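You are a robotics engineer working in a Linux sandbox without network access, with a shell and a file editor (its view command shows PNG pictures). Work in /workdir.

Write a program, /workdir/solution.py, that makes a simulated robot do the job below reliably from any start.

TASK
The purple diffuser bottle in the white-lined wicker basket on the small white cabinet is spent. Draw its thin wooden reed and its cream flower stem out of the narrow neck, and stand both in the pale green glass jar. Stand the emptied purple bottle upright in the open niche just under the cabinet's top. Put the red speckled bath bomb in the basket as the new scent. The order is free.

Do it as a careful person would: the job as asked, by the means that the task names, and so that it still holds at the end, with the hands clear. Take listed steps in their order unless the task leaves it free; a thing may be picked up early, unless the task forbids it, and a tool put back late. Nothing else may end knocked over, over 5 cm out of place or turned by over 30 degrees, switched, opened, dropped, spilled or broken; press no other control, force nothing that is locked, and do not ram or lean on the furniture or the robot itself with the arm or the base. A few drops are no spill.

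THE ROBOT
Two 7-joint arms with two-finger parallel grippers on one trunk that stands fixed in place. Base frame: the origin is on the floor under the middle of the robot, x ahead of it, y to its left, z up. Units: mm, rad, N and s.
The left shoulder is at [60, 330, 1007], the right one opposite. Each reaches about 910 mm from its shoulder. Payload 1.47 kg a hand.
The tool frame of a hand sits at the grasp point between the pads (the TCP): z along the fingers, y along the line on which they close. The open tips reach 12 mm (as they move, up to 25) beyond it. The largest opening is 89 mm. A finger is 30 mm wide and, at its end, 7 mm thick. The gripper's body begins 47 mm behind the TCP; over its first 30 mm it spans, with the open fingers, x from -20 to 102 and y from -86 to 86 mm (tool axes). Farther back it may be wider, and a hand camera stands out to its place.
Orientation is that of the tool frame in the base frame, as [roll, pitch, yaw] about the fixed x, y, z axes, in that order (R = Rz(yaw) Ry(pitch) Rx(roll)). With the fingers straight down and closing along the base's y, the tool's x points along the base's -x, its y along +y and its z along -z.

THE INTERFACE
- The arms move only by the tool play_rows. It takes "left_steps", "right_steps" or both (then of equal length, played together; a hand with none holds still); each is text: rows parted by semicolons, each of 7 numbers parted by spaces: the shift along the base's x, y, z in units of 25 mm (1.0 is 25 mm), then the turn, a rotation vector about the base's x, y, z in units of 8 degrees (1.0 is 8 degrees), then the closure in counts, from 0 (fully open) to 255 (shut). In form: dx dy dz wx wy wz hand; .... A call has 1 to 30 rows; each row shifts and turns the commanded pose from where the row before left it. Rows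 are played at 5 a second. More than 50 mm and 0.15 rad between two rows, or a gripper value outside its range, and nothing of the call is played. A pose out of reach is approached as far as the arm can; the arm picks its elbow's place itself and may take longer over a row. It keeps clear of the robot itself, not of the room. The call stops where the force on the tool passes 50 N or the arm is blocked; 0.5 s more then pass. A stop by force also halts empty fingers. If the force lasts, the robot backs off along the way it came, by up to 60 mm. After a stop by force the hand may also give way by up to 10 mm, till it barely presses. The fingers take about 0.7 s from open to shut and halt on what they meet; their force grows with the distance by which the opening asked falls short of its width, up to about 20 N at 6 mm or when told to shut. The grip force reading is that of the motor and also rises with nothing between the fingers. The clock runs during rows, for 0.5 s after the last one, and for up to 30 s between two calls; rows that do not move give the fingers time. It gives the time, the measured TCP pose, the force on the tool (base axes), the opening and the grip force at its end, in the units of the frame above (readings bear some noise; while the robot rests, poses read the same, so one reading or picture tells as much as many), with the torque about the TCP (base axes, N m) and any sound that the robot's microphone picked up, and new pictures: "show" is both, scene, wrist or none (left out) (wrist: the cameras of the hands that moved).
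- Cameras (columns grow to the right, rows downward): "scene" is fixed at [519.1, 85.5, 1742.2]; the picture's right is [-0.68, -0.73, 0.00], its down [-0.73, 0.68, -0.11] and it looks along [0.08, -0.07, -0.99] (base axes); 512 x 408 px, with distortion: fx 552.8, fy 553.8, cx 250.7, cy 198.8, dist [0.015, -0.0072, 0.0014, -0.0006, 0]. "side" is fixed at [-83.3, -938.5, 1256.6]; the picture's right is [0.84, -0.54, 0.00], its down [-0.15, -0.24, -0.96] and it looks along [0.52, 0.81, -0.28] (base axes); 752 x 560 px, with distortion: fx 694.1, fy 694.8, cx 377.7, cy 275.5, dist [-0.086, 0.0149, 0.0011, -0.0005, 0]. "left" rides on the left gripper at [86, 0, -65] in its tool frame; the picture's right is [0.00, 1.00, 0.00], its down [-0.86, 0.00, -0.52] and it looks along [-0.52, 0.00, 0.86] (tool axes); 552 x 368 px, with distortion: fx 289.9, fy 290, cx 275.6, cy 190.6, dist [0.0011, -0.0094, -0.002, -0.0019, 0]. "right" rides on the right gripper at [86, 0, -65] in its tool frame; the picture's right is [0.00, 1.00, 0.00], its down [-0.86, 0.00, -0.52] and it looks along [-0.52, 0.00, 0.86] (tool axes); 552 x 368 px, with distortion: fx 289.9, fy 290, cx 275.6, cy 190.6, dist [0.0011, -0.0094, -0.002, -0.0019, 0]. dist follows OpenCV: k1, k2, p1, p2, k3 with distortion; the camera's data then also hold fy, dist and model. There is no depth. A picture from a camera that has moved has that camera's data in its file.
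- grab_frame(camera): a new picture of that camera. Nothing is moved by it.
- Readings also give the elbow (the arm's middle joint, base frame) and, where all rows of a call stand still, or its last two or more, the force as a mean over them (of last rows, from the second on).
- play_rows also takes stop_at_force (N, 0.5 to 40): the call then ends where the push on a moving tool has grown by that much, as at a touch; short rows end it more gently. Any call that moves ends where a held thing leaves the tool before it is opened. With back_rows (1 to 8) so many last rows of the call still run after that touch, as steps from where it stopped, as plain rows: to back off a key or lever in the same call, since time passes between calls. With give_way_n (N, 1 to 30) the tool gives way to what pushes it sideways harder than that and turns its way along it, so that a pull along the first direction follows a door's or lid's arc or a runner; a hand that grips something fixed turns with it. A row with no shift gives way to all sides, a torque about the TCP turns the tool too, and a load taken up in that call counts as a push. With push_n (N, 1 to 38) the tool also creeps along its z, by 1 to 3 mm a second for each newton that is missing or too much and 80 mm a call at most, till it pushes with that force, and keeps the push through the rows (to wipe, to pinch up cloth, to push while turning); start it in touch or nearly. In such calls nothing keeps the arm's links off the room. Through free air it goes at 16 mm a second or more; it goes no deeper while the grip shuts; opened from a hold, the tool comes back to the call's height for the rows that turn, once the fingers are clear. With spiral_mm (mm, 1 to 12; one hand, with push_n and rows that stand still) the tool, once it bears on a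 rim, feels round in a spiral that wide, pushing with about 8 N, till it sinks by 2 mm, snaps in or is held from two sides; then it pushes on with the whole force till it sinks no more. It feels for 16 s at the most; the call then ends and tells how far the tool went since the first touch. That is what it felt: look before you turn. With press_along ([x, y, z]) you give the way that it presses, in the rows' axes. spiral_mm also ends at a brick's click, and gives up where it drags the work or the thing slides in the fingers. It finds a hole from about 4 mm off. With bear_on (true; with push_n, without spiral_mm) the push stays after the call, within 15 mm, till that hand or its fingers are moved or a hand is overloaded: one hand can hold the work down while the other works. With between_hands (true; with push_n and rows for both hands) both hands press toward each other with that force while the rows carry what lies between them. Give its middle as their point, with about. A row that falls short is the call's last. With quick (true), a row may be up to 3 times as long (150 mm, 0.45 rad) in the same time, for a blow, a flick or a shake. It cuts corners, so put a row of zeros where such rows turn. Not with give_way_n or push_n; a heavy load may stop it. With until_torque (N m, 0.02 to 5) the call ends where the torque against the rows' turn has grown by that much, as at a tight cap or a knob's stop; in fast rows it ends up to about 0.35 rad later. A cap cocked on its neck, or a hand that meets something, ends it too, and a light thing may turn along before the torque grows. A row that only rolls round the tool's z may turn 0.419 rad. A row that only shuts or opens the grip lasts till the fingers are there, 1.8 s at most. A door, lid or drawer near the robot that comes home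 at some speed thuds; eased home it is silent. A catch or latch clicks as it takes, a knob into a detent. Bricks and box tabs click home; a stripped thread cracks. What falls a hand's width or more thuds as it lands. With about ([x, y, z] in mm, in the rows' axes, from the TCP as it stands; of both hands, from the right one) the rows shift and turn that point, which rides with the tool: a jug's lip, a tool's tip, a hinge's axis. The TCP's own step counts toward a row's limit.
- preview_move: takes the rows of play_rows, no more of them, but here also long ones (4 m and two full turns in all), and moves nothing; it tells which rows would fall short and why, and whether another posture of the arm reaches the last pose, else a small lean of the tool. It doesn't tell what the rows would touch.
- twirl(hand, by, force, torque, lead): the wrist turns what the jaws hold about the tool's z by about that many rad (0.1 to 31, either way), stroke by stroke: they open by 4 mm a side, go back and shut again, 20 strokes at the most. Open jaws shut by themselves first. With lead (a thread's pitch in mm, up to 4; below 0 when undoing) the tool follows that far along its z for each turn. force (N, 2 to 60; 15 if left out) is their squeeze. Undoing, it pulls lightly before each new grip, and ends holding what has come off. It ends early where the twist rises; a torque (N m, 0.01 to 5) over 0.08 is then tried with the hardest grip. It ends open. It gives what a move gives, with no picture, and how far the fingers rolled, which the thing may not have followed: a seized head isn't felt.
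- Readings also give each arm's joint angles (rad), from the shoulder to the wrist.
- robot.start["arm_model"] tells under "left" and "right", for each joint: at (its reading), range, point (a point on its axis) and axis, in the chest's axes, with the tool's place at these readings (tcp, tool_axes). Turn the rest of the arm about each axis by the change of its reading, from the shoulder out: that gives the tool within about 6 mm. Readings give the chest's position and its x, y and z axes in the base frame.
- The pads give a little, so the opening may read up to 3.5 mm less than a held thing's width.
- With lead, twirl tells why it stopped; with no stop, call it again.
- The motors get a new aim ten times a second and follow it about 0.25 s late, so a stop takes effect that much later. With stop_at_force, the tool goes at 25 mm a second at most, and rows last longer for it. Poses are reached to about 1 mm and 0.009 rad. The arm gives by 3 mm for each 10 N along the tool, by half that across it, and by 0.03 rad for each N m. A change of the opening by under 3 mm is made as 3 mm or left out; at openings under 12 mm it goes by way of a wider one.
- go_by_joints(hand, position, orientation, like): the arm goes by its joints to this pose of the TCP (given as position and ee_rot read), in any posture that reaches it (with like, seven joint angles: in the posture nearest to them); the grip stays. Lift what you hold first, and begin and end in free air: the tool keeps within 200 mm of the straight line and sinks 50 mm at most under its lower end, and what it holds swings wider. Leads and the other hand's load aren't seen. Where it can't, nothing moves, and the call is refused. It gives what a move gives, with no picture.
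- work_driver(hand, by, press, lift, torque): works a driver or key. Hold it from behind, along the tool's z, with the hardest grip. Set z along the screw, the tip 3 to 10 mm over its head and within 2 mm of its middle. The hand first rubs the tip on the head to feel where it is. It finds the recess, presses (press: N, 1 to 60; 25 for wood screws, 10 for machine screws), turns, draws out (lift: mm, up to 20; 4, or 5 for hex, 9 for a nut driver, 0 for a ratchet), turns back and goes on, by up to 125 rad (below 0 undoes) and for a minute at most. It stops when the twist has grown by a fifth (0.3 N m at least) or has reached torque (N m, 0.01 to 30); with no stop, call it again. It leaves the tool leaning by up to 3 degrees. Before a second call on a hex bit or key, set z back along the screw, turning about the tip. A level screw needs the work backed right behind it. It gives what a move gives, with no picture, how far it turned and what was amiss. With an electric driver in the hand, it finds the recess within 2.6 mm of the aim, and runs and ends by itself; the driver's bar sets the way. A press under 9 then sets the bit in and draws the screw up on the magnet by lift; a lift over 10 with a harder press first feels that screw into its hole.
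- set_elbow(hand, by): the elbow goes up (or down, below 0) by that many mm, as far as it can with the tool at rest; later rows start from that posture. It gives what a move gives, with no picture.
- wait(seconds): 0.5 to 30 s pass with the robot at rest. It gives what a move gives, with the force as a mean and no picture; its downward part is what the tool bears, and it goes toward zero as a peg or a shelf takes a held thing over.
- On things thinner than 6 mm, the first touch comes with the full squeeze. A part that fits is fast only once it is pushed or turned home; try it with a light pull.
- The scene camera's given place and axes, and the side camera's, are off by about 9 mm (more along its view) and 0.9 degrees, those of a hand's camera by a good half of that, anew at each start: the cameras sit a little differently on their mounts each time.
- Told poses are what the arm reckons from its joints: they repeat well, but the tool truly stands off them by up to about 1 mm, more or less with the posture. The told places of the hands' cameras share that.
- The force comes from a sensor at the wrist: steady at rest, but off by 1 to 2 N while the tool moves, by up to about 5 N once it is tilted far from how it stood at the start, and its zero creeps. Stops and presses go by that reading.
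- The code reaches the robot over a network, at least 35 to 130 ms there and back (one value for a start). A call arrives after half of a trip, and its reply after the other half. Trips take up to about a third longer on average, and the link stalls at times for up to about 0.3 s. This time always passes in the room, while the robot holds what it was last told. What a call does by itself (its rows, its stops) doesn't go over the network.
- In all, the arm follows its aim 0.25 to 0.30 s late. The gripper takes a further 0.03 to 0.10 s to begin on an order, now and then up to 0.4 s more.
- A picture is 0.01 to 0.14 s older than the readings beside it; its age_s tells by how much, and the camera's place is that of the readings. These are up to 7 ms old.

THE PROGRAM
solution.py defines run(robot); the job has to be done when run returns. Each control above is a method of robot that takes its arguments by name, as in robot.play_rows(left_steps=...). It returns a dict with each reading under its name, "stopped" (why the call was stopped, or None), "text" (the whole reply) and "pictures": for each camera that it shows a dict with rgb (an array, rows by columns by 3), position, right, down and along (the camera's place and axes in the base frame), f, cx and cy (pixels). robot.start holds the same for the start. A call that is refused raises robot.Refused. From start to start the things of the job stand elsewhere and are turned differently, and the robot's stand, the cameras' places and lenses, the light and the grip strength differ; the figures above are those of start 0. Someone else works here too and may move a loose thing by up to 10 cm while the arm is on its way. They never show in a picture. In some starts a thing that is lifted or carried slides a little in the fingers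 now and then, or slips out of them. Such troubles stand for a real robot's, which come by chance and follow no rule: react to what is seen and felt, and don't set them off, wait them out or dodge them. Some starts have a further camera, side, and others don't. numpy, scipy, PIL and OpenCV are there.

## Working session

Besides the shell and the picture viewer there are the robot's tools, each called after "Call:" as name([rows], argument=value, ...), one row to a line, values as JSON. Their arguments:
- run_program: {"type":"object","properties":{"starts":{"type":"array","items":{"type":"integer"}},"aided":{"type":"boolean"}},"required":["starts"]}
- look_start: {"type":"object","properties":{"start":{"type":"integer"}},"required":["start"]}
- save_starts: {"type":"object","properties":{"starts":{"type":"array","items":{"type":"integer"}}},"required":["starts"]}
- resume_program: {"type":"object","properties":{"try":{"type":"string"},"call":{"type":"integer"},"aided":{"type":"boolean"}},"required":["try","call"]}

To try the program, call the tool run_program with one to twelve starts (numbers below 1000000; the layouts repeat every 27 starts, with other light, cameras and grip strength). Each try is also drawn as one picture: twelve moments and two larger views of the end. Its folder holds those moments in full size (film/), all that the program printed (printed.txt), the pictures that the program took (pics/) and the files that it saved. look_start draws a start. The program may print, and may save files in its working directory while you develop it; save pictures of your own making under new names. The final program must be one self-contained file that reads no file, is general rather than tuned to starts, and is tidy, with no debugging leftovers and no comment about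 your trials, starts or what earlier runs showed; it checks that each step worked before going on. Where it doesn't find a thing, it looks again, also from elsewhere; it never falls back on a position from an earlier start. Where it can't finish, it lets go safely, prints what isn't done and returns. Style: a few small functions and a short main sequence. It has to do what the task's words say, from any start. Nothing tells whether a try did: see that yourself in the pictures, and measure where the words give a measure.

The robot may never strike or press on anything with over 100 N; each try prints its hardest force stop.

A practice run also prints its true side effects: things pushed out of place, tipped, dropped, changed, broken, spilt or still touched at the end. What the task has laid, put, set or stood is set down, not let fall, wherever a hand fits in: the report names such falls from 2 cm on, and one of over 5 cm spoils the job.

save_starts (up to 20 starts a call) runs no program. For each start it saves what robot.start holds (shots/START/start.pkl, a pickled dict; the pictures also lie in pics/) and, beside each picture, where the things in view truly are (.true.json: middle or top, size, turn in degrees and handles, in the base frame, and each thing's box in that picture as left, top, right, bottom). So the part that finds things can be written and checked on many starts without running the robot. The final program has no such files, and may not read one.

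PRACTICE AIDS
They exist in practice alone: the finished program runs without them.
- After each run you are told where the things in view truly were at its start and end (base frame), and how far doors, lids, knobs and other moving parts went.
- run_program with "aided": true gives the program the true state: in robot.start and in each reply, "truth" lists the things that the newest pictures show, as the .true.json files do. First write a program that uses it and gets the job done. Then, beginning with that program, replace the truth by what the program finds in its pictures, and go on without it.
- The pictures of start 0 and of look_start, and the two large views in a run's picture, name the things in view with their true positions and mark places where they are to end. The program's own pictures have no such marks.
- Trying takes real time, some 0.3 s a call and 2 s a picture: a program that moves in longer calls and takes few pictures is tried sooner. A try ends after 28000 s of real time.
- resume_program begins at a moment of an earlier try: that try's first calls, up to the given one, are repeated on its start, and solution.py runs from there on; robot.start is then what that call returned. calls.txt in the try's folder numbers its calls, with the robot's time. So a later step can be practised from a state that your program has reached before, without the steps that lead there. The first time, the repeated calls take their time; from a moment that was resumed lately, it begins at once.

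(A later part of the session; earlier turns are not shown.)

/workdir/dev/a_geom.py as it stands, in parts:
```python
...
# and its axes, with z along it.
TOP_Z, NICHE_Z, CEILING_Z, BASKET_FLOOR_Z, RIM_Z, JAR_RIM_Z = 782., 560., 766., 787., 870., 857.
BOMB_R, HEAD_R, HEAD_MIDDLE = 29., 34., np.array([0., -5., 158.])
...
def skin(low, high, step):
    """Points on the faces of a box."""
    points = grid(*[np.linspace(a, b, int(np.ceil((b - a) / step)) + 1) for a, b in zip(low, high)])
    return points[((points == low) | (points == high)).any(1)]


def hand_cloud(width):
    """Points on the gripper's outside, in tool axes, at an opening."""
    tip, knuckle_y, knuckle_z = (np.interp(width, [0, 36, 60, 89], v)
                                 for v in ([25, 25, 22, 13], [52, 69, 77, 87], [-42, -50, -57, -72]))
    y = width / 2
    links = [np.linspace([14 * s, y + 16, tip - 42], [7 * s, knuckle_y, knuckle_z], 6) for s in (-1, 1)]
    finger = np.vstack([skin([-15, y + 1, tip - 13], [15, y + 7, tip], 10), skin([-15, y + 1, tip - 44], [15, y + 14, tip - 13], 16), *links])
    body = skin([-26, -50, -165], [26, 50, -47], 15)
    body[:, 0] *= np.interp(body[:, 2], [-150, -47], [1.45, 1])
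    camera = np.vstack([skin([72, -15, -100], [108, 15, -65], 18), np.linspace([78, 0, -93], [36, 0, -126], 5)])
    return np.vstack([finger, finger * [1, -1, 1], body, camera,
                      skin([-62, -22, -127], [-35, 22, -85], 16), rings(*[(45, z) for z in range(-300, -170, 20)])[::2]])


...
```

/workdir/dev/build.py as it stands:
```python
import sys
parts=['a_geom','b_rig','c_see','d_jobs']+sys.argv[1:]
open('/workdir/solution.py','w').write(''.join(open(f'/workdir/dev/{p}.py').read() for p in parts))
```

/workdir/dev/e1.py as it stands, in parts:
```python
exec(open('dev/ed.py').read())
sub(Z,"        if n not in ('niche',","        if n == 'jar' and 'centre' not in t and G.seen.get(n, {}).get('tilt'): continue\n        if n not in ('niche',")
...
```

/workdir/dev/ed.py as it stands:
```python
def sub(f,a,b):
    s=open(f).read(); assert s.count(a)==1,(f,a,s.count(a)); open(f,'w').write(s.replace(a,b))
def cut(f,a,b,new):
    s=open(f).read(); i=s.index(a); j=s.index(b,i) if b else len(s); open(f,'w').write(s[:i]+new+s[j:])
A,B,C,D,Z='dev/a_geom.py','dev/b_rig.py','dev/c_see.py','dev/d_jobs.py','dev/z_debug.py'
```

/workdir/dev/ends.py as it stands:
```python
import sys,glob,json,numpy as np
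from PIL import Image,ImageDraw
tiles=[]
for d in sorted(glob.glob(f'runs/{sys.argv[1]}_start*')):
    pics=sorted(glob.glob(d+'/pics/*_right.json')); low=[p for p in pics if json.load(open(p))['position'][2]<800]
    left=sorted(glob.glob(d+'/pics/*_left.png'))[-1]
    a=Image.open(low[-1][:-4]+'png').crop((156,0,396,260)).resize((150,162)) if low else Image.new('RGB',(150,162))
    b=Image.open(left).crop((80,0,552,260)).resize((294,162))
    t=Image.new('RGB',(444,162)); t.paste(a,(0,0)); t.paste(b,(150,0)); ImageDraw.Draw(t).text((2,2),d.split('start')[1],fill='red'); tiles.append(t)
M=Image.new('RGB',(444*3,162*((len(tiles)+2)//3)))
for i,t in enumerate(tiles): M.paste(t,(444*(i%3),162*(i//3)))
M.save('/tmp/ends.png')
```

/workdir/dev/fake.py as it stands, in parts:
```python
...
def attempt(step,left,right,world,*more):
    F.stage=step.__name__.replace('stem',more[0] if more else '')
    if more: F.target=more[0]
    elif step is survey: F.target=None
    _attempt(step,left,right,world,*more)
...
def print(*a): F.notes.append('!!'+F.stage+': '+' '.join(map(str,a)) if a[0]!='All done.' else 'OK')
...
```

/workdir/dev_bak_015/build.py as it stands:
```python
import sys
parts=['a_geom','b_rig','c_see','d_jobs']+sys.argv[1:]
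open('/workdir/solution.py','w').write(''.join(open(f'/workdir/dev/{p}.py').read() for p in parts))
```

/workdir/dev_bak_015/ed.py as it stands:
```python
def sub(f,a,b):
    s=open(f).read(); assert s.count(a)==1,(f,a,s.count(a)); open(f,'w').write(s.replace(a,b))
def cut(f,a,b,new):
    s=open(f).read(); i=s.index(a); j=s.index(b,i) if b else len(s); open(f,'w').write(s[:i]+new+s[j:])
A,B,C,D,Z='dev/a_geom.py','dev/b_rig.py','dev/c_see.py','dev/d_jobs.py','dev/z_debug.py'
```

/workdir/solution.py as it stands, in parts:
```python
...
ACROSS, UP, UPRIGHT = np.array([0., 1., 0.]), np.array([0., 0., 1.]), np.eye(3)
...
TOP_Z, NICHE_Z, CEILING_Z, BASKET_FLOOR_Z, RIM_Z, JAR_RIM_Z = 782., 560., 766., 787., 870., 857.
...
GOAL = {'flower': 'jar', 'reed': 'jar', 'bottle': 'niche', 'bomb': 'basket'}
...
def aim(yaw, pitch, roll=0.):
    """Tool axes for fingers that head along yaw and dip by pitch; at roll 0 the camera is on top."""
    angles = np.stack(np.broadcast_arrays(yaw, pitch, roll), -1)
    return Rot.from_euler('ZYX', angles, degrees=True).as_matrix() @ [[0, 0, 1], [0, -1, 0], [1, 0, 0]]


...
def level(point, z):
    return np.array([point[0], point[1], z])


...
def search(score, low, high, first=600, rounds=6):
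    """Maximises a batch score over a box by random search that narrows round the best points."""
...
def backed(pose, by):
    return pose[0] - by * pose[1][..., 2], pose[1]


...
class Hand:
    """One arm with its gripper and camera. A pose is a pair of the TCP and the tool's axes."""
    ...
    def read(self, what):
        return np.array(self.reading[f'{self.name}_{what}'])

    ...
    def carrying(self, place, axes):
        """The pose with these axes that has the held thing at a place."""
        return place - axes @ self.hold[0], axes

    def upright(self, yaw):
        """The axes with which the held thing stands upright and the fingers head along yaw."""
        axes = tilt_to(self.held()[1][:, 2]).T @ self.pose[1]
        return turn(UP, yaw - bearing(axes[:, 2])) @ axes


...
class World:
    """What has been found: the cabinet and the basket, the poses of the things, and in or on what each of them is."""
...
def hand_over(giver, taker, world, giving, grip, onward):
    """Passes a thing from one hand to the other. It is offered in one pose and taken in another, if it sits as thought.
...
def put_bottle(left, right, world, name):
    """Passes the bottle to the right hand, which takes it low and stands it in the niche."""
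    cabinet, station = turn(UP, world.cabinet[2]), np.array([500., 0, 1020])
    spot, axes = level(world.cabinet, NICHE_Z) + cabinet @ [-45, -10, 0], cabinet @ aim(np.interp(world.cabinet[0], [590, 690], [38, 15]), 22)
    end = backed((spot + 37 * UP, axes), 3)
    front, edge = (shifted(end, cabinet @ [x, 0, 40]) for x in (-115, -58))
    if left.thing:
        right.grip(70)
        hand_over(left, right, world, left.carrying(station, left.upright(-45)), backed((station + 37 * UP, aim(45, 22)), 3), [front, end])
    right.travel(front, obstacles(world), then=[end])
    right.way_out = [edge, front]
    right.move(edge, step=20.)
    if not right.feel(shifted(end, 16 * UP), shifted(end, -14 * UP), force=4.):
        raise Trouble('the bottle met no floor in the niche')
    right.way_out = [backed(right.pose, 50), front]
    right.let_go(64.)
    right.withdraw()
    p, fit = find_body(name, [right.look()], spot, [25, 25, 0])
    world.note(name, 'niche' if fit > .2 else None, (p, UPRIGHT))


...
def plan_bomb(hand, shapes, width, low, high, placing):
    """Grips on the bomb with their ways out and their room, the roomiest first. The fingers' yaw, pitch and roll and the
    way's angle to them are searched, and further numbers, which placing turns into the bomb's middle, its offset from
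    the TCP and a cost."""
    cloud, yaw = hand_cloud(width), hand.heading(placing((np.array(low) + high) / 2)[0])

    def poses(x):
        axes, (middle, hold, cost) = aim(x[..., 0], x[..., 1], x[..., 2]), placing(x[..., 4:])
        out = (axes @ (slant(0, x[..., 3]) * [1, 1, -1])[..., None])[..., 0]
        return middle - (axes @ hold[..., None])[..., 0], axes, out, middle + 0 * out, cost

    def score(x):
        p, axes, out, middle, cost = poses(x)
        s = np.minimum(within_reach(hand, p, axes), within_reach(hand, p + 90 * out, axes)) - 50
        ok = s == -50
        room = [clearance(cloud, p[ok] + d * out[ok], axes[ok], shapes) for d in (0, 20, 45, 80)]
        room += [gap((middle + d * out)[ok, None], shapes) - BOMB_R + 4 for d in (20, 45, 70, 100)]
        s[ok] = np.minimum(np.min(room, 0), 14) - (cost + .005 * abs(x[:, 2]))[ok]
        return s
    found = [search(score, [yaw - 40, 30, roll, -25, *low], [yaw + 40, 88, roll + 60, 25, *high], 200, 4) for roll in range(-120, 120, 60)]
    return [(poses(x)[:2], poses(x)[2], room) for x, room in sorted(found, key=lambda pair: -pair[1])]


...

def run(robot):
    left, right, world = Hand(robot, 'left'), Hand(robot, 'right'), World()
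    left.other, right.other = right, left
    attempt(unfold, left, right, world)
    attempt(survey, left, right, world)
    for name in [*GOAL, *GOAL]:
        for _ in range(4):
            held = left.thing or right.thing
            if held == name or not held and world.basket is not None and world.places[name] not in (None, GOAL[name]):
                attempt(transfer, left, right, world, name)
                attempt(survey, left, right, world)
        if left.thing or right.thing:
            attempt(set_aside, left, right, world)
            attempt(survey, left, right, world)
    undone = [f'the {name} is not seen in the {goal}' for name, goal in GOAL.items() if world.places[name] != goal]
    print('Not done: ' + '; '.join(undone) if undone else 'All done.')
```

```bash
cd /workdir; python3 - <<'E'
exec(open('dev/ed.py').read())
sub(D, """    spot, axes = level(world.cabinet, NICHE_Z) + cabinet @ [-45, -10, 0], cabinet @ aim(np.interp(world.cabinet[0], [590, 690], [38, 15]), 22)
    end = backed((spot + 37 * UP, axes), 3)
""", """    spot, yaw = level(world.cabinet, NICHE_Z) + cabinet @ [-45, -10, 0], np.interp(world.cabinet[0], [590, 690], [38, 15])
    end = backed((spot + 37 * UP, cabinet @ aim(yaw, 22)), 3)
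""")
sub(D, """        hand_over(left, right, world, left.carrying(station, left.upright(-45)), backed((station + 37 * UP, aim(45, 22)), 3), [front, end])
""", """        grip = backed((station + 37 * UP, aim(45, 22)), 3)
        hand_over(left, right, world, left.carrying(station, left.upright(-45)), grip, [front, end])
""")
sub(D, """    found = [search(score, [yaw - 40, 30, roll, -25, *low], [yaw + 40, 88, roll + 60, 25, *high], 200, 4) for roll in range(-120, 120, 60)]
""", """    found = [search(score, [yaw - 40, 30, roll, -25, *low], [yaw + 40, 88, roll + 60, 25, *high], 200, 4)
             for roll in range(-120, 120, 60)]
""")
cut(D, 'def run(robot):', None, '''def see_to(name, left, right, world):
    """Tries a few times to get a thing to its goal, and looks after each try. What is then still held is set aside."""
    for _ in range(4):
        held = left.thing or right.thing
        if held == name or not held and world.basket is not None and world.places[name] not in (None, GOAL[name]):
            attempt(transfer, left, right, world, name)
            attempt(survey, left, right, world)
    if left.thing or right.thing:
        attempt(set_aside, left, right, world)
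        attempt(survey, left, right, world)


def run(robot):
    """Goes through the things twice, so that one which a later step has disturbed is seen to again."""
    left, right, world = Hand(robot, 'left'), Hand(robot, 'right'), World()
    left.other, right.other = right, left
    attempt(unfold, left, right, world)
    attempt(survey, left, right, world)
    for name in [*GOAL, *GOAL]:
        see_to(name, left, right, world)
    undone = [f'the {name} is not seen in the {goal}' for name, goal in GOAL.items() if world.places[name] != goal]
    print('Not done: ' + '; '.join(undone) if undone else 'All done.')
''')
E
python3 dev/build.py; awk 'length>135 {print FILENAME": "FNR": "length}' solution.py; python3 - <<'E'
import ast,re
s=open('/workdir/solution.py').read(); t=ast.parse(s)
names=[n.name for n in ast.walk(t) if isinstance(n,(ast.FunctionDef,ast.ClassDef))]+re.findall(r'\b[A-Z][A-Z_]{2,}\b',s)
print('used once only:',[n for n in set(names) if len(re.findall(r'\b'+n+r'\b',s))<2])
E
export OMP_NUM_THREADS=1 OPENBLAS_NUM_THREADS=1; echo 4 16 | xargs -P 2 -n 1 python3 dev/fake.py 2>&1 | sed 's/{[^}]*}//g' | cut -c1-300; rm -rf dev_bak_017; cp -r dev dev_bak_017; cp solution.py dev/solution_017.py; python3 -c "print([2025+k for k in (0,2,4,5,7,9,10,12,16,18,21,24)])"
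```

```text
solution.py: 173: 142
used once only: ['MORPH_ELLIPSE', 'ZYX', 'JAR_RIM_Z', 'run', '__getitem__', 'MORPH_TOPHAT']
16 | [790  45] | 40s t221 c139 p31 rad38 |  | flower az 178 | (reed leans -25) |  | reed az 109 | [put_bottle r c0.3] | [put_bottle r L4.2] | pickr 12 | placer -5 | placel -2 | bomb drop -1 by left | OK
      fetch_bottle:lhand-reed=2 put_bomb:lhand-tin=-1
4 | [690  -5] | 59s t218 c137 p31 rad38 |  | flower az 201 | (reed leans 4) |  | reed az 116 | pickr 8 | placer 0 | placel 7 | [put_bomb l L3.7] | bomb drop -0 by left | OK
     
[2025, 2027, 2029, 2030, 2032, 2034, 2035, 2037, 2041, 2043, 2046, 2049]
```

```bash
cd /workdir; python3 - <<'E'
exec(open('dev/ed.py').read())
sub(A, "TOP_Z, NICHE_Z, CEILING_Z, BASKET_FLOOR_Z, RIM_Z, JAR_RIM_Z = 782., 560., 766., 787., 870., 857.", "TOP_Z, NICHE_Z, CEILING_Z, BASKET_FLOOR_Z, RIM_Z = 782., 560., 766., 787., 870.")
sub(A, """    finger = np.vstack([skin([-15, y + 1, tip - 13], [15, y + 7, tip], 10), skin([-15, y + 1, tip - 44], [15, y + 14, tip - 13], 16), *links])
""", """    finger = np.vstack([skin([-15, y + 1, tip - 13], [15, y + 7, tip], 10),
                        skin([-15, y + 1, tip - 44], [15, y + 14, tip - 13], 16), *links])
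""")
E
python3 dev/build.py; python3 -c "exec(open('solution.py').read()); print(hand_cloud(50).shape)"; cp solution.py dev/solution_017.py; cp dev/a_geom.py dev_bak_017/; md5sum solution.py
```

```text
(522, 3)
5439b3fd889645271831fc9e598be86e  solution.py
```

Call:
run_program(starts=[2025,2027,2029,2030,2032,2034,2035,2037,2041,2043,2046,2049], aided=false)

```text
start 2025: the program ran to its end; ended at 278 s after 167 calls; force stops 0; side effects: none; picture: runs/017_start2025/film.png
truly, at the start (base frame, mm): diffuser reed middle [729.0, 76.0, 908.0], turned 25.0 degrees; cutting jar top [654.0, -29.0, 786.0], turned -105.0 degrees; diffuser flower middle [721.0, 73.0, 889.0], turned -20.0 degrees; reed diffuser bottle middle [725.0, 84.0, 841.0], turned -20.0 degrees; side cabinet niche top [690.0, 45.0, 560.0], turned -90.0 degrees; bath bomb middle [742.0, -117.0, 810.0], turned 85.0 degrees; patterned tin middle [675.0, 139.0, 829.0], turned -12.0 degrees; cutting jar middle [654.0, -29.0, 820.0], turned -105.0 degrees; wicker basket middle [685.0, 124.0, 826.0], turned 3.0 degrees
truly, at the end (base frame, mm): diffuser reed middle [633.0, 2.0, 884.0], turned 29.0 degrees; cutting jar top [654.0, -29.0, 786.0], turned -104.0 degrees; diffuser flower middle [625.0, -31.0, 867.0], turned -12.0 degrees; reed diffuser bottle middle [645.0, 33.0, 614.0], turned -64.0 degrees; side cabinet niche top [690.0, 45.0, 560.0], turned -90.0 degrees; bath bomb middle [705.0, 85.0, 817.0], turned 149.0 degrees; wicker basket top [685.0, 124.0, 787.0], turned 0.0 degrees; patterned tin middle [675.0, 139.0, 829.0], turned -12.0 degrees; wicker basket middle [685.0, 124.0, 826.0], turned 3.0 degrees; toothbrush middle [765.0, -331.0, 900.0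], turned -59.0 degrees; cutting jar middle [654.0, -29.0, 820.0], turned -104.0 degrees; toothbrush middle [757.0, -369.0, 899.0], turned -23.0 degrees; tongue cleaner middle [777.0, -320.0, 913.0], turned 1.0 degrees; toothbrush middle [775.0, -369.0, 898.0], turned 29.0 degrees; toothbrush holder middle [752.0, -345.0, 849.0], turned 0.0 degrees; basin tap lever middle [700.0, -498.0, 921.0], turned to -0.0 degrees (shut 0.0, open 25.0)
truly, parts that move: basin tap lever turns from 0 (shut) to 25 (open) degrees: -0 at the start, -0 to -0 on the way, -0 at the end; tap head turns from -40 (shut) to 40 (open) degrees: -0 at the start, -0 to -0 on the way, -0 at the end; side cabinet door turns from 0 (shut) to 105 (open) degrees: 0 at the start, 0 to 0 on the way, 0 at the end
All done.

start 2027: the program ran to its end; ended at 251 s after 158 calls; force stops 0; side effects: none; picture: runs/017_start2027/film.png
truly, at the start (base frame, mm): diffuser reed middle [829.0, 75.0, 908.0], turned 25.0 degrees; cutting jar top [722.0, -87.0, 786.0], turned 81.0 degrees; diffuser flower middle [821.0, 72.0, 889.0], turned -20.0 degrees; reed diffuser bottle middle [825.0, 83.0, 841.0], turned -20.0 degrees; side cabinet niche top [790.0, 45.0, 560.0], turned -90.0 degrees; bath bomb middle [806.0, -109.0, 810.0], turned 4.0 degrees
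truly, at the end (base frame, mm): diffuser reed middle [703.0, -51.0, 883.0], turned 31.0 degrees; cutting jar top [721.0, -86.0, 786.0], turned 81.0 degrees; diffuser flower middle [690.0, -89.0, 865.0], turned -84.0 degrees; reed diffuser bottle middle [744.0, 38.0, 614.0], turned -78.0 degrees; side cabinet niche top [790.0, 45.0, 560.0], turned -90.0 degrees; bath bomb middle [812.0, 72.0, 816.0], turned -137.0 degrees; wicker basket top [785.0, 123.0, 787.0], turned 0.0 degrees; cutting jar middle [721.0, -86.0, 820.0], turned 81.0 degrees; patterned tin middle [775.0, 138.0, 829.0], turned -10.0 degrees; wicker basket middle [785.0, 123.0, 826.0], turned 3.0 degrees; toothbrush middle [865.0, -331.0, 900.0], turned -59.0 degrees; toothbrush middle [857.0, -369.0, 899.0], turned -23.0 degrees; tongue cleaner middle [877.0, -320.0, 913.0], turned 1.0 degrees; toothbrush middle [875.0, -369.0, 898.0], turned 29.0 degrees; toothbrush holder middle [852.0, -345.0, 849.0], turned 0.0 degrees; basin tap lever middle [800.0, -498.0, 921.0], turned to -0.0 degrees (shut 0.0, open 25.0)
truly, parts that move: basin tap lever turns from 0 (shut) to 25 (open) degrees: -0 at the start, -0 to -0 on the way, -0 at the end; tap head turns from -40 (shut) to 40 (open) degrees: -0 at the start, -0 to -0 on the way, -0 at the end; side cabinet door turns from 0 (shut) to 105 (open) degrees: 0 at the start, 0 to 0 on the way, 0 at the end; far basin cupboard door turns from 0 (shut) to 100 (open) degrees: 0 at the start, 0 to 0 on the way, 0 at the end
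All done.

start 2029: the program ran to its end; ended at 272 s after 169 calls; force stops 0; side effects: none; picture: runs/017_start2029/film.png
truly, at the start (base frame, mm): diffuser reed middle [729.0, 54.0, 908.0], turned 25.0 degrees; cutting jar top [651.0, -54.0, 786.0], turned -66.0 degrees; diffuser flower middle [721.0, 51.0, 889.0], turned -20.0 degrees; reed diffuser bottle middle [725.0, 62.0, 841.0], turned -20.0 degrees; side cabinet niche top [690.0, -5.0, 560.0], turned -90.0 degrees; bath bomb middle [744.0, -107.0, 810.0], turned 123.0 degrees; wicker basket top [685.0, 102.0, 787.0], turned 0.0 degrees; cutting jar middle [651.0, -54.0, 820.0], turned -66.0 degrees; patterned tin middle [675.0, 117.0, 829.0], turned -12.0 degrees
truly, at the end (base frame, mm): diffuser reed middle [639.0, -17.0, 883.0], turned 42.0 degrees; cutting jar top [651.0, -54.0, 786.0], turned -66.0 degrees; diffuser flower middle [620.0, -50.0, 866.0], turned -68.0 degrees; reed diffuser bottle middle [650.0, -16.0, 614.0], turned -46.0 degrees; side cabinet niche top [690.0, -5.0, 560.0], turned -90.0 degrees; bath bomb middle [711.0, 37.0, 816.0], turned 10.0 degrees; wicker basket top [685.0, 102.0, 787.0], turned 0.0 degrees; patterned tin middle [676.0, 118.0, 829.0], turned -9.0 degrees; wicker basket middle [685.0, 102.0, 826.0], turned 3.0 degrees; toothbrush middle [765.0, -381.0, 900.0], turned -59.0 degrees; toothbrush middle [757.0, -419.0, 899.0], turned -23.0 degrees; tongue cleaner middle [777.0, -370.0, 913.0], turned 1.0 degrees; cutting jar middle [651.0, -54.0, 820.0], turned -66.0 degrees; toothbrush middle [775.0, -419.0, 898.0], turned 29.0 degrees; toothbrush holder middle [752.0, -395.0, 849.0], turned 0.0 degrees; basin tap lever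 middle [700.0, -548.0, 921.0], turned to -0.0 degrees (shut 0.0, open 25.0)
truly, parts that move: basin tap lever turns from 0 (shut) to 25 (open) degrees: -0 at the start, -0 to -0 on the way, -0 at the end; side cabinet door turns from 0 (shut) to 105 (open) degrees: 0 at the start, 0 to 0 on the way, 0 at the end; tap head turns from -40 (shut) to 40 (open) degrees: -0 at the start, -0 to -0 on the way, -0 at the end
All done.

start 2030: the program ran to its end; ended at 238 s after 143 calls; force stops 0; side effects: none; picture: runs/017_start2030/film.png
truly, at the start (base frame, mm): diffuser reed middle [779.0, 20.0, 908.0], turned 25.0 degrees; cutting jar top [668.0, -125.0, 786.0], turned 0.0 degrees; diffuser flower middle [771.0, 17.0, 889.0], turned -20.0 degrees; reed diffuser bottle middle [775.0, 28.0, 841.0], turned -20.0 degrees; side cabinet niche top [740.0, 45.0, 560.0], turned -90.0 degrees; bath bomb middle [777.0, -95.0, 810.0], turned 9.0 degrees; cutting jar middle [668.0, -125.0, 820.0], turned 0.0 degrees
truly, at the end (base frame, mm): diffuser reed middle [643.0, -94.0, 883.0], turned 40.0 degrees; cutting jar top [668.0, -125.0, 786.0], turned 0.0 degrees; diffuser flower middle [637.0, -128.0, 865.0], turned -56.0 degrees; reed diffuser bottle middle [703.0, 35.0, 614.0], turned -70.0 degrees; side cabinet niche top [740.0, 45.0, 560.0], turned -90.0 degrees; bath bomb middle [746.0, 31.0, 815.0], turned 38.0 degrees; wicker basket top [735.0, 68.0, 787.0], turned 0.0 degrees; cutting jar middle [668.0, -125.0, 820.0], turned 0.0 degrees; patterned tin middle [725.0, 84.0, 829.0], turned -10.0 degrees; toothbrush middle [815.0, -331.0, 900.0], turned -59.0 degrees; tongue cleaner middle [827.0, -320.0, 913.0], turned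 1.0 degrees; toothbrush middle [807.0, -369.0, 899.0], turned -23.0 degrees; wicker basket middle [735.0, 68.0, 826.0], turned 3.0 degrees; toothbrush middle [825.0, -369.0, 898.0], turned 29.0 degrees; toothbrush holder middle [802.0, -345.0, 849.0], turned 0.0 degrees; basin tap lever middle [750.0, -498.0, 921.0], turned to -0.0 degrees (shut 0.0, open 25.0)
truly, parts that move: basin tap lever turns from 0 (shut) to 25 (open) degrees: -0 at the start, -0 to -0 on the way, -0 at the end; tap head turns from -40 (shut) to 40 (open) degrees: -0 at the start, -0 to -0 on the way, -0 at the end; side cabinet door turns from 0 (shut) to 105 (open) degrees: 0 at the start, 0 to 0 on the way, 0 at the end
All done.

start 2032: the program ran to its end; ended at 278 s after 166 calls; force stops 0; side effects: none; picture: runs/017_start2032/film.png
truly, at the start (base frame, mm): diffuser reed middle [729.0, 18.0, 908.0], turned 25.0 degrees; cutting jar top [654.0, -100.0, 786.0], turned 76.0 degrees; diffuser flower middle [721.0, 15.0, 889.0], turned -20.0 degrees; reed diffuser bottle middle [725.0, 26.0, 841.0], turned -20.0 degrees; side cabinet niche top [690.0, 45.0, 560.0], turned -90.0 degrees; bath bomb middle [752.0, -91.0, 810.0], turned -165.0 degrees; wicker basket top [685.0, 66.0, 787.0], turned 0.0 degrees; cutting jar middle [654.0, -100.0, 820.0], turned 76.0 degrees
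truly, at the end (base frame, mm): diffuser reed middle [634.0, -133.0, 883.0], turned 14.0 degrees; cutting jar top [654.0, -100.0, 786.0], turned 76.0 degrees; diffuser flower middle [626.0, -113.0, 866.0], turned -53.0 degrees; reed diffuser bottle middle [649.0, 36.0, 614.0], turned -71.0 degrees; bath bomb middle [687.0, 33.0, 815.0], turned 137.0 degrees; cutting jar middle [654.0, -100.0, 820.0], turned 76.0 degrees; patterned tin middle [675.0, 81.0, 829.0], turned -11.0 degrees; toothbrush middle [765.0, -331.0, 900.0], turned -59.0 degrees; tongue cleaner middle [777.0, -320.0, 913.0], turned 1.0 degrees; toothbrush middle [757.0, -369.0, 899.0], turned -23.0 degrees; wicker basket middle [685.0, 66.0, 826.0], turned 3.0 degrees; toothbrush middle [775.0, -369.0, 898.0], turned 29.0 degrees; toothbrush holder middle [752.0, -345.0, 849.0], turned 0.0 degrees
truly, parts that move: basin tap lever turns from 0 (shut) to 25 (open) degrees: -0 at the start, -0 to -0 on the way, -0 at the end; tap head turns from -40 (shut) to 40 (open) degrees: -0 at the start, -0 to -0 on the way, -0 at the end; pop-up plug slides from 0 (shut) to 11 (open) mm: -0 at the start, -0 to -0 on the way, -0 at the end; side cabinet door turns from 0 (shut) to 105 (open) degrees: 0 at the start, 0 to 0 on the way, 0 at the end
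the right arm finds no way
All done.

start 2034: the program ran to its end; ended at 260 s after 159 calls; force stops 0; side effects: none; picture: runs/017_start2034/film.png
truly, at the start (base frame, mm): diffuser reed middle [779.0, 68.0, 908.0], turned 25.0 degrees; cutting jar top [688.0, -55.0, 786.0], turned -92.0 degrees; diffuser flower middle [771.0, 65.0, 889.0], turned -20.0 degrees; reed diffuser bottle middle [775.0, 76.0, 841.0], turned -20.0 degrees; side cabinet niche top [740.0, 45.0, 560.0], turned -90.0 degrees; bath bomb middle [791.0, -101.0, 810.0], turned 179.0 degrees; cutting jar middle [688.0, -55.0, 820.0], turned -92.0 degrees
truly, at the end (base frame, mm): diffuser reed middle [669.0, -21.0, 883.0], turned 35.0 degrees; cutting jar top [688.0, -55.0, 786.0], turned -92.0 degrees; diffuser flower middle [667.0, -78.0, 866.0], turned -59.0 degrees; reed diffuser bottle middle [698.0, 36.0, 614.0], turned -64.0 degrees; side cabinet niche top [740.0, 45.0, 560.0], turned -90.0 degrees; bath bomb middle [758.0, 68.0, 816.0], turned 68.0 degrees; wicker basket top [735.0, 116.0, 787.0], turned 0.0 degrees; patterned tin middle [725.0, 131.0, 829.0], turned -12.0 degrees; cutting jar middle [688.0, -55.0, 820.0], turned -92.0 degrees; wicker basket middle [735.0, 116.0, 826.0], turned 3.0 degrees; toothbrush middle [815.0, -331.0, 900.0], turned -59.0 degrees; tongue cleaner middle [827.0, -320.0, 913.0], turned 1.0 degrees; toothbrush middle [807.0, -369.0, 899.0], turned -23.0 degrees; toothbrush middle [825.0, -369.0, 898.0], turned 29.0 degrees; toothbrush holder middle [802.0, -345.0, 849.0], turned 0.0 degrees; basin tap lever middle [750.0, -498.0, 921.0], turned to -0.0 degrees (shut 0.0, open 25.0)
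truly, parts that move: basin tap lever turns from 0 (shut) to 25 (open) degrees: -0 at the start, -0 to -0 on the way, -0 at the end; tap head turns from -40 (shut) to 40 (open) degrees: -0 at the start, -0 to -0 on the way, -0 at the end; side cabinet door turns from 0 (shut) to 105 (open) degrees: 0 at the start, 0 to 0 on the way, 0 at the end
All done.

start 2035: the program ran to its end; ended at 308 s after 183 calls; force stops 0; side effects: none; picture: runs/017_start2035/film.png
truly, at the start (base frame, mm): diffuser reed middle [729.0, 155.0, 908.0], turned 25.0 degrees; cutting jar top [618.0, 10.0, 786.0], turned 0.0 degrees; diffuser flower middle [721.0, 152.0, 889.0], turned -20.0 degrees; reed diffuser bottle middle [725.0, 163.0, 841.0], turned -20.0 degrees; side cabinet niche top [690.0, 95.0, 560.0], turned -90.0 degrees; bath bomb middle [703.0, -25.0, 810.0], turned -27.0 degrees; wicker basket top [685.0, 203.0, 787.0], turned 0.0 degrees
truly, at the end (base frame, mm): diffuser reed middle [588.0, 34.0, 884.0], turned 7.0 degrees; cutting jar top [618.0, 10.0, 786.0], turned 0.0 degrees; diffuser flower middle [590.0, -2.0, 866.0], turned -38.0 degrees; reed diffuser bottle middle [652.0, 81.0, 614.0], turned -82.0 degrees; side cabinet niche top [690.0, 95.0, 560.0], turned -90.0 degrees; bath bomb middle [691.0, 138.0, 815.0], turned -33.0 degrees; wicker basket top [685.0, 203.0, 787.0], turned 0.0 degrees; patterned tin middle [675.0, 218.0, 829.0], turned -12.0 degrees; cutting jar middle [618.0, 10.0, 820.0], turned 0.0 degrees; wicker basket middle [685.0, 203.0, 826.0], turned 3.0 degrees; toothbrush middle [765.0, -281.0, 900.0], turned -59.0 degrees; toothbrush middle [757.0, -319.0, 899.0], turned -23.0 degrees;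 tongue cleaner middle [777.0, -270.0, 913.0], turned 1.0 degrees; toothbrush middle [775.0, -319.0, 898.0], turned 29.0 degrees; toothbrush holder middle [752.0, -295.0, 849.0], turned 0.0 degrees
truly, parts that move: basin tap lever turns from 0 (shut) to 25 (open) degrees: -0 at the start, -0 to -0 on the way, -0 at the end; pop-up plug slides from 0 (shut) to 11 (open) mm: -0 at the start, -0 to -0 on the way, -0 at the end; side cabinet door turns from 0 (shut) to 105 (open) degrees: 0 at the start, 0 to 0 on the way, 0 at the end; tap head turns from -40 (shut) to 40 (open) degrees: -0 at the start, -0 to -0 on the way, -0 at the end
All done.

start 2037: the program ran to its end; ended at 296 s after 193 calls; force stops 0; side effects: none; picture: runs/017_start2037/film.png
truly, at the start (base frame, mm): diffuser reed middle [779.0, 74.0, 908.0], turned 25.0 degrees; cutting jar top [673.0, -47.0, 786.0], turned -134.0 degrees; diffuser flower middle [771.0, 71.0, 889.0], turned -20.0 degrees; reed diffuser bottle middle [775.0, 82.0, 841.0], turned -20.0 degrees; side cabinet niche top [740.0, 45.0, 560.0], turned -90.0 degrees; bath bomb middle [800.0, -51.0, 810.0], turned 94.0 degrees; wicker basket top [735.0, 122.0, 787.0], turned 0.0 degrees
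truly, at the end (base frame, mm): diffuser reed middle [637.0, -60.0, 883.0], turned 29.0 degrees; cutting jar top [674.0, -48.0, 786.0], turned -134.0 degrees; diffuser flower middle [648.0, -34.0, 867.0], turned -57.0 degrees; reed diffuser bottle middle [697.0, 36.0, 614.0], turned -79.0 degrees; bath bomb middle [755.0, 59.0, 816.0], turned -145.0 degrees; wicker basket top [735.0, 122.0, 787.0], turned 0.0 degrees; patterned tin middle [725.0, 137.0, 829.0], turned -12.0 degrees; cutting jar middle [674.0, -48.0, 820.0], turned -134.0 degrees; wicker basket middle [735.0, 122.0, 826.0], turned 3.0 degrees; toothbrush middle [815.0, -331.0, 900.0], turned -59.0 degrees; tongue cleaner middle [827.0, -320.0, 913.0], turned 1.0 degrees; toothbrush middle [807.0, -369.0, 899.0], turned -23.0 degrees; toothbrush middle [825.0, -369.0, 898.0], turned 29.0 degrees; toothbrush holder middle [802.0, -345.0, 849.0], turned 0.0 degrees; basin tap lever middle [750.0, -498.0, 921.0], turned to -0.0 degrees (shut 0.0, open 25.0)
truly, parts that move: basin tap lever turns from 0 (shut) to 25 (open) degrees: -0 at the start, -0 to -0 on the way, -0 at the end; tap head turns from -40 (shut) to 40 (open) degrees: -0 at the start, -0 to -0 on the way, -0 at the end; pop-up plug slides from 0 (shut) to 11 (open) mm: -0 at the start, -0 to -0 on the way, -0 at the end; side cabinet door turns from 0 (shut) to 105 (open) degrees: 0 at the start, 0 to 0 on the way, 0 at the end
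the left hand did not arrive: stopped in row 5 (left hand): the held thing left the tool; the commanded pose is now the measured one
the bottle slipped out of the left hand
All done.

start 2041: the program ran to its end; ended at 275 s after 184 calls; force stops 0; side effects: none; picture: runs/017_start2041/film.png
truly, at the start (base frame, mm): diffuser reed middle [829.0, 90.0, 908.0], turned 25.0 degrees; cutting jar top [750.0, -13.0, 786.0], turned -85.0 degrees; diffuser flower middle [821.0, 87.0, 889.0], turned -20.0 degrees; reed diffuser bottle middle [825.0, 98.0, 841.0], turned -20.0 degrees; side cabinet niche top [790.0, 45.0, 560.0], turned -90.0 degrees; bath bomb middle [812.0, -112.0, 810.0], turned 60.0 degrees; wicker basket top [785.0, 138.0, 787.0], turned 0.0 degrees
truly, at the end (base frame, mm): diffuser reed middle [728.0, 18.0, 884.0], turned 50.0 degrees; cutting jar top [750.0, -13.0, 786.0], turned -85.0 degrees; diffuser flower middle [720.0, -8.0, 866.0], turned -53.0 degrees; reed diffuser bottle middle [748.0, 34.0, 614.0], turned -65.0 degrees; bath bomb middle [815.0, 103.0, 815.0], turned 133.0 degrees; wicker basket top [785.0, 138.0, 787.0], turned 0.0 degrees; patterned tin middle [775.0, 153.0, 829.0], turned -10.0 degrees; wicker basket middle [785.0, 138.0, 826.0], turned 3.0 degrees; toothbrush middle [865.0, -331.0, 900.0], turned -59.0 degrees; cutting jar middle [750.0, -13.0, 820.0], turned -85.0 degrees; toothbrush middle [857.0, -369.0, 899.0], turned -23.0 degrees; tongue cleaner middle [877.0, -320.0, 913.0], turned 1.0 degrees; toothbrush middle [875.0, -369.0, 898.0], turned 29.0 degrees; toothbrush holder middle [852.0, -345.0, 849.0], turned 0.0 degrees; basin tap lever middle [800.0, -498.0,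 921.0], turned to -0.0 degrees (shut 0.0, open 25.0)
truly, parts that move: basin tap lever turns from 0 (shut) to 25 (open) degrees: -0 at the start, -0 to -0 on the way, -0 at the end; tap head turns from -40 (shut) to 40 (open) degrees: -0 at the start, -0 to -0 on the way, -0 at the end; side cabinet door turns from 0 (shut) to 105 (open) degrees: 0 at the start, 0 to 0 on the way, 0 at the end; far basin cupboard door turns from 0 (shut) to 100 (open) degrees: 0 at the start, 0 to 0 on the way, 0 at the end
All done.

start 2043: the program ran to its end; ended at 285 s after 166 calls; force stops 0; side effects: none; picture: runs/017_start2043/film.png
truly, at the start (base frame, mm): diffuser reed middle [779.0, 99.0, 908.0], turned 25.0 degrees; cutting jar top [688.0, -12.0, 786.0], turned 18.0 degrees; diffuser flower middle [771.0, 96.0, 889.0], turned -20.0 degrees; reed diffuser bottle middle [775.0, 107.0, 841.0], turned -20.0 degrees; side cabinet niche top [740.0, 45.0, 560.0], turned -90.0 degrees; bath bomb middle [724.0, -125.0, 810.0], turned -5.0 degrees
truly, at the end (base frame, mm): diffuser reed middle [673.0, 24.0, 883.0], turned 31.0 degrees; cutting jar top [688.0, -12.0, 786.0], turned 18.0 degrees; diffuser flower middle [658.0, -8.0, 866.0], turned -55.0 degrees; reed diffuser bottle middle [694.0, 32.0, 614.0], turned -56.0 degrees; bath bomb middle [747.0, 87.0, 816.0], turned 21.0 degrees; wicker basket top [735.0, 147.0, 787.0], turned 0.0 degrees; patterned tin middle [725.0, 162.0, 829.0], turned -12.0 degrees; wicker basket middle [735.0, 147.0, 826.0], turned 3.0 degrees; toothbrush middle [815.0, -331.0, 900.0], turned -59.0 degrees; cutting jar middle [688.0, -12.0, 820.0], turned 18.0 degrees; toothbrush middle [807.0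, -369.0, 899.0], turned -23.0 degrees; tongue cleaner middle [827.0, -320.0, 913.0], turned 1.0 degrees; toothbrush middle [825.0, -369.0, 898.0], turned 29.0 degrees; toothbrush holder middle [802.0, -345.0, 849.0], turned 0.0 degrees; basin tap lever middle [750.0, -498.0, 921.0], turned to -0.0 degrees (shut 0.0, open 25.0)
truly, parts that move: basin tap lever turns from 0 (shut) to 25 (open) degrees: -0 at the start, -0 to -0 on the way, -0 at the end; tap head turns from -40 (shut) to 40 (open) degrees: -0 at the start, -0 to -0 on the way, -0 at the end; side cabinet door turns from 0 (shut) to 105 (open) degrees: 0 at the start, 0 to 0 on the way, 0 at the end
All done.

start 2046: the program ran to its end; ended at 259 s after 155 calls; force stops 0; side effects: none; picture: runs/017_start2046/film.png
truly, at the start (base frame, mm): diffuser reed middle [779.0, 66.0, 908.0], turned 25.0 degrees; cutting jar top [668.0, -79.0, 786.0], turned 0.0 degrees; diffuser flower middle [771.0, 63.0, 889.0], turned -20.0 degrees; reed diffuser bottle middle [775.0, 74.0, 841.0], turned -20.0 degrees; side cabinet niche top [740.0, -5.0, 560.0], turned -90.0 degrees; bath bomb middle [771.0, -165.0, 810.0], turned 51.0 degrees; wicker basket top [735.0, 114.0, 787.0], turned 0.0 degrees; cutting jar middle [668.0, -79.0, 820.0], turned 0.0 degrees
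truly, at the end (base frame, mm): diffuser reed middle [644.0, -49.0, 883.0], turned 20.0 degrees; cutting jar top [668.0, -79.0, 786.0], turned 0.0 degrees; diffuser flower middle [657.0, -108.0, 867.0], turned -30.0 degrees; reed diffuser bottle middle [696.0, -16.0, 614.0], turned -77.0 degrees; side cabinet niche top [740.0, -5.0, 560.0], turned -90.0 degrees; bath bomb middle [760.0, 77.0, 816.0], turned 51.0 degrees; wicker basket top [735.0, 114.0, 787.0], turned 0.0 degrees; patterned tin middle [725.0, 129.0, 829.0], turned -11.0 degrees; wicker basket middle [735.0, 114.0, 826.0], turned 3.0 degrees; cutting jar middle [668.0, -79.0, 820.0], turned 0.0 degrees; toothbrush middle [815.0, -381.0, 900.0], turned -59.0 degrees; tongue cleaner middle [827.0, -370.0, 913.0], turned 1.0 degrees; toothbrush middle [807.0, -419.0, 899.0], turned -23.0 degrees; toothbrush middle [825.0, -419.0, 898.0], turned 29.0 degrees; toothbrush holder middle [802.0, -395.0, 849.0], turned 0.0 degrees; basin tap lever middle [750.0, -548.0, 921.0], turned to -0.0 degrees (shut 0.0, open 25.0)
truly, parts that move: basin tap lever turns from 0 (shut) to 25 (open) degrees: -0 at the start, -0 to -0 on the way, -0 at the end; side cabinet door turns from 0 (shut) to 105 (open) degrees: 0 at the start, 0 to 0 on the way, 0 at the end; far basin cupboard door turns from 0 (shut) to 100 (open) degrees: 0 at the start, 0 to 0 on the way, 0 at the end; tap head turns from -40 (shut) to 40 (open) degrees: -0 at the start, -0 to -0 on the way, -0 at the end
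All done.

start 2049: the program ran to its end; ended at 251 s after 154 calls; force stops 0; side effects: none; picture: runs/017_start2049/film.png
truly, at the start (base frame, mm): diffuser reed middle [779.0, 85.0, 908.0], turned 25.0 degrees; cutting jar top [671.0, -81.0, 786.0], turned -155.0 degrees; diffuser flower middle [771.0, 82.0, 889.0], turned -20.0 degrees; reed diffuser bottle middle [775.0, 93.0, 841.0], turned -20.0 degrees; side cabinet niche top [740.0, 45.0, 560.0], turned -90.0 degrees; bath bomb middle [774.0, -87.0, 810.0], turned 46.0 degrees; wicker basket top [735.0, 133.0, 787.0], turned 0.0 degrees; cutting jar middle [671.0, -81.0, 820.0], turned -155.0 degrees
truly, at the end (base frame, mm): diffuser reed middle [658.0, -45.0, 883.0], turned 25.0 degrees; cutting jar top [671.0, -81.0, 786.0], turned -155.0 degrees; diffuser flower middle [642.0, -92.0, 865.0], turned -63.0 degrees; reed diffuser bottle middle [698.0, 34.0, 614.0], turned -77.0 degrees; side cabinet niche top [740.0, 45.0, 560.0], turned -90.0 degrees; bath bomb middle [756.0, 93.0, 815.0], turned -121.0 degrees; wicker basket top [735.0, 133.0, 787.0], turned 0.0 degrees; patterned tin middle [725.0, 148.0, 829.0], turned -12.0 degrees; cutting jar middle [671.0, -81.0, 820.0], turned -155.0 degrees; wicker basket middle [735.0, 133.0, 826.0], turned 3.0 degrees; toothbrush middle [815.0, -331.0, 900.0], turned -59.0 degrees; toothbrush middle [807.0, -369.0, 899.0], turned -23.0 degrees; tongue cleaner middle [827.0, -320.0, 913.0], turned 1.0 degrees; toothbrush middle [825.0, -369.0, 898.0], turned 29.0 degrees; toothbrush holder middle [802.0, -345.0, 849.0], turned 0.0 degrees; basin tap lever middle [750.0, -498.0, 921.0], turned to -0.0 degrees (shut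 0.0, open 25.0)
truly, parts that move: basin tap lever turns from 0 (shut) to 25 (open) degrees: -0 at the start, -0 to -0 on the way, -0 at the end; tap head turns from -40 (shut) to 40 (open) degrees: -0 at the start, -0 to -0 on the way, -0 at the end; side cabinet door turns from 0 (shut) to 105 (open) degrees: 0 at the start, 0 to 0 on the way, 0 at the end
All done.
```

```bash
cd /workdir; md5sum solution.py runs/017_start2037/solution.py; python3 dev/ends.py 017; python3 - <<'E'
import glob,json
from PIL import Image,ImageDraw
calls=open('runs/017_start2037/calls.txt').read().split('\n')
L=sorted(glob.glob('runs/017_start2037/pics/*_left.png')); print([p.split('/')[-1][:3] for p in L])
sel=L[8:14]
M=Image.new('RGB',(414*3,276*2))
for i,p in enumerate(sel):
    t=Image.open(p).resize((414,276)); ImageDraw.Draw(t).text((2,2),p.split('/')[-1],fill='red'); M.paste(t,(414*(i%3),276*(i//3)))
M.save('/tmp/slip.png')
E
grep -E '^(8[89]|9[0-9]|10[0-9]) ' runs/017_start2037/calls.txt | tr '\n' ';'; for s in 2027 2029 2030; do echo; echo $s; cat runs/017_start$s/printed.txt; done
```

```text
5439b3fd889645271831fc9e598be86e  solution.py
5439b3fd889645271831fc9e598be86e  runs/017_start2037/solution.py
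['000', '006', '007', '013', '019', '020', '021', '055', '056', '062', '063', '064', '099', '100', '101', '107', '118', '119', '120', '125', '126', '176', '177', '200', '217', '224', '225', '226']
88 117.4 s grab_frame;89 118.7 s play_rows;90 122.6 s play_rows;91 124.4 s play_rows;92 125.8 s play_rows;93 127.4 s go_by_joints;94 129.1 s go_by_joints;95 130.4 s go_by_joints;96 131.9 s play_rows;97 132.0 s grab_frame;98 132.1 s grab_frame;99 132.2 s grab_frame;100 132.3 s grab_frame;101 134.8 s play_rows;102 136.7 s go_by_joints;103 138.1 s go_by_joints;104 138.2 s grab_frame;105 138.3 s grab_frame;106 139.6 s play_rows;107 143.5 s play_rows;108 145.3 s play_rows;109 147.7 s play_rows;
2027
All done.

2029
All done.

2030
All done.
```

View /tmp/ends.png

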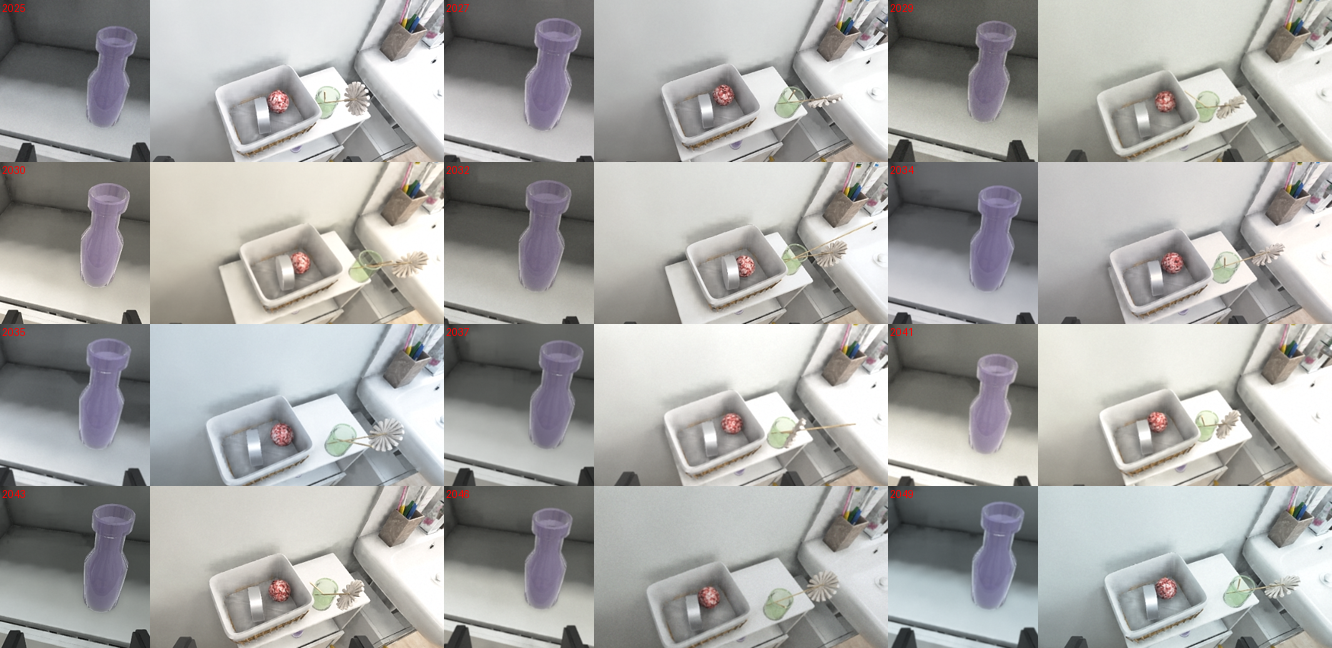

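View /tmp/slip.png

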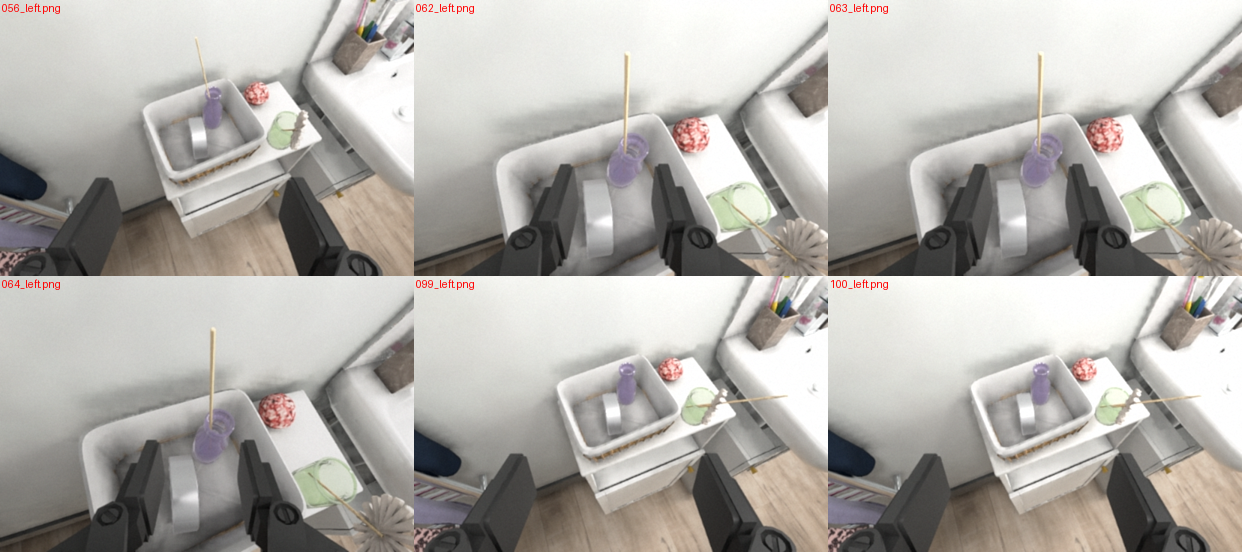

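```bash
cd /workdir; python3 - <<'E'
from PIL import Image,ImageDraw
M=Image.new('RGB',(414*3,276))
for i,n in enumerate(('107','118','125')):
    t=Image.open(f'runs/017_start2037/pics/{n}_left.png').resize((414,276)); ImageDraw.Draw(t).text((2,2),n,fill='red'); M.paste(t,(414*i,0))
M.save('/tmp/slip.png')
E
grep -n -i -E 'debug|truth|pickle|open\(|practice|trial|start [0-9]' solution.py; tail -28 solution.py
```

```text
    fetch, put = {'bottle': (fetch_bottle, put_bottle), 'bomb': (fetch_bomb, put_bomb)}.get(name, (fetch_stem, put_stem))
    if name not in (left.thing, right.thing):
        fetch(left, right, world, name)
    put(left, right, world, name)


def see_to(name, left, right, world):
    """Tries a few times to get a thing to its goal, and looks after each try. What is then still held is set aside."""
    for _ in range(4):
        held = left.thing or right.thing
        if held == name or not held and world.basket is not None and world.places[name] not in (None, GOAL[name]):
            attempt(transfer, left, right, world, name)
            attempt(survey, left, right, world)
    if left.thing or right.thing:
        attempt(set_aside, left, right, world)
        attempt(survey, left, right, world)


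def run(robot):
    """Goes through the things twice, so that one which a later step has disturbed is seen to again."""
    left, right, world = Hand(robot, 'left'), Hand(robot, 'right'), World()
    left.other, right.other = right, left
    attempt(unfold, left, right, world)
    attempt(survey, left, right, world)
    for name in [*GOAL, *GOAL]:
        see_to(name, left, right, world)
    undone = [f'the {name} is not seen in the {goal}' for name, goal in GOAL.items() if world.places[name] != goal]
    print('Not done: ' + '; '.join(undone) if undone else 'All done.')
```

View /tmp/slip.png

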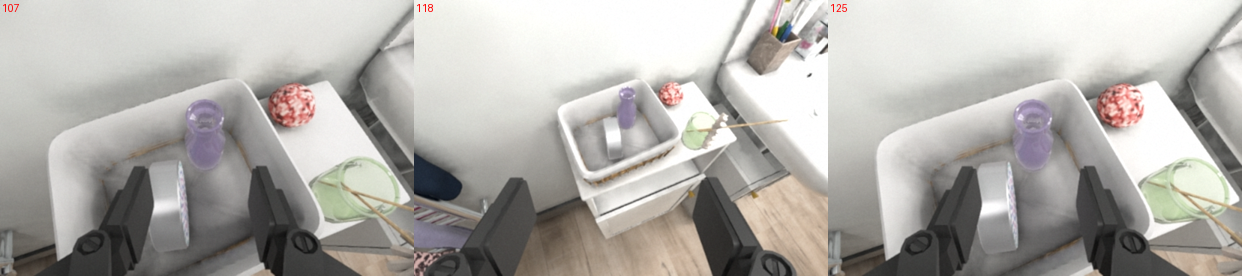

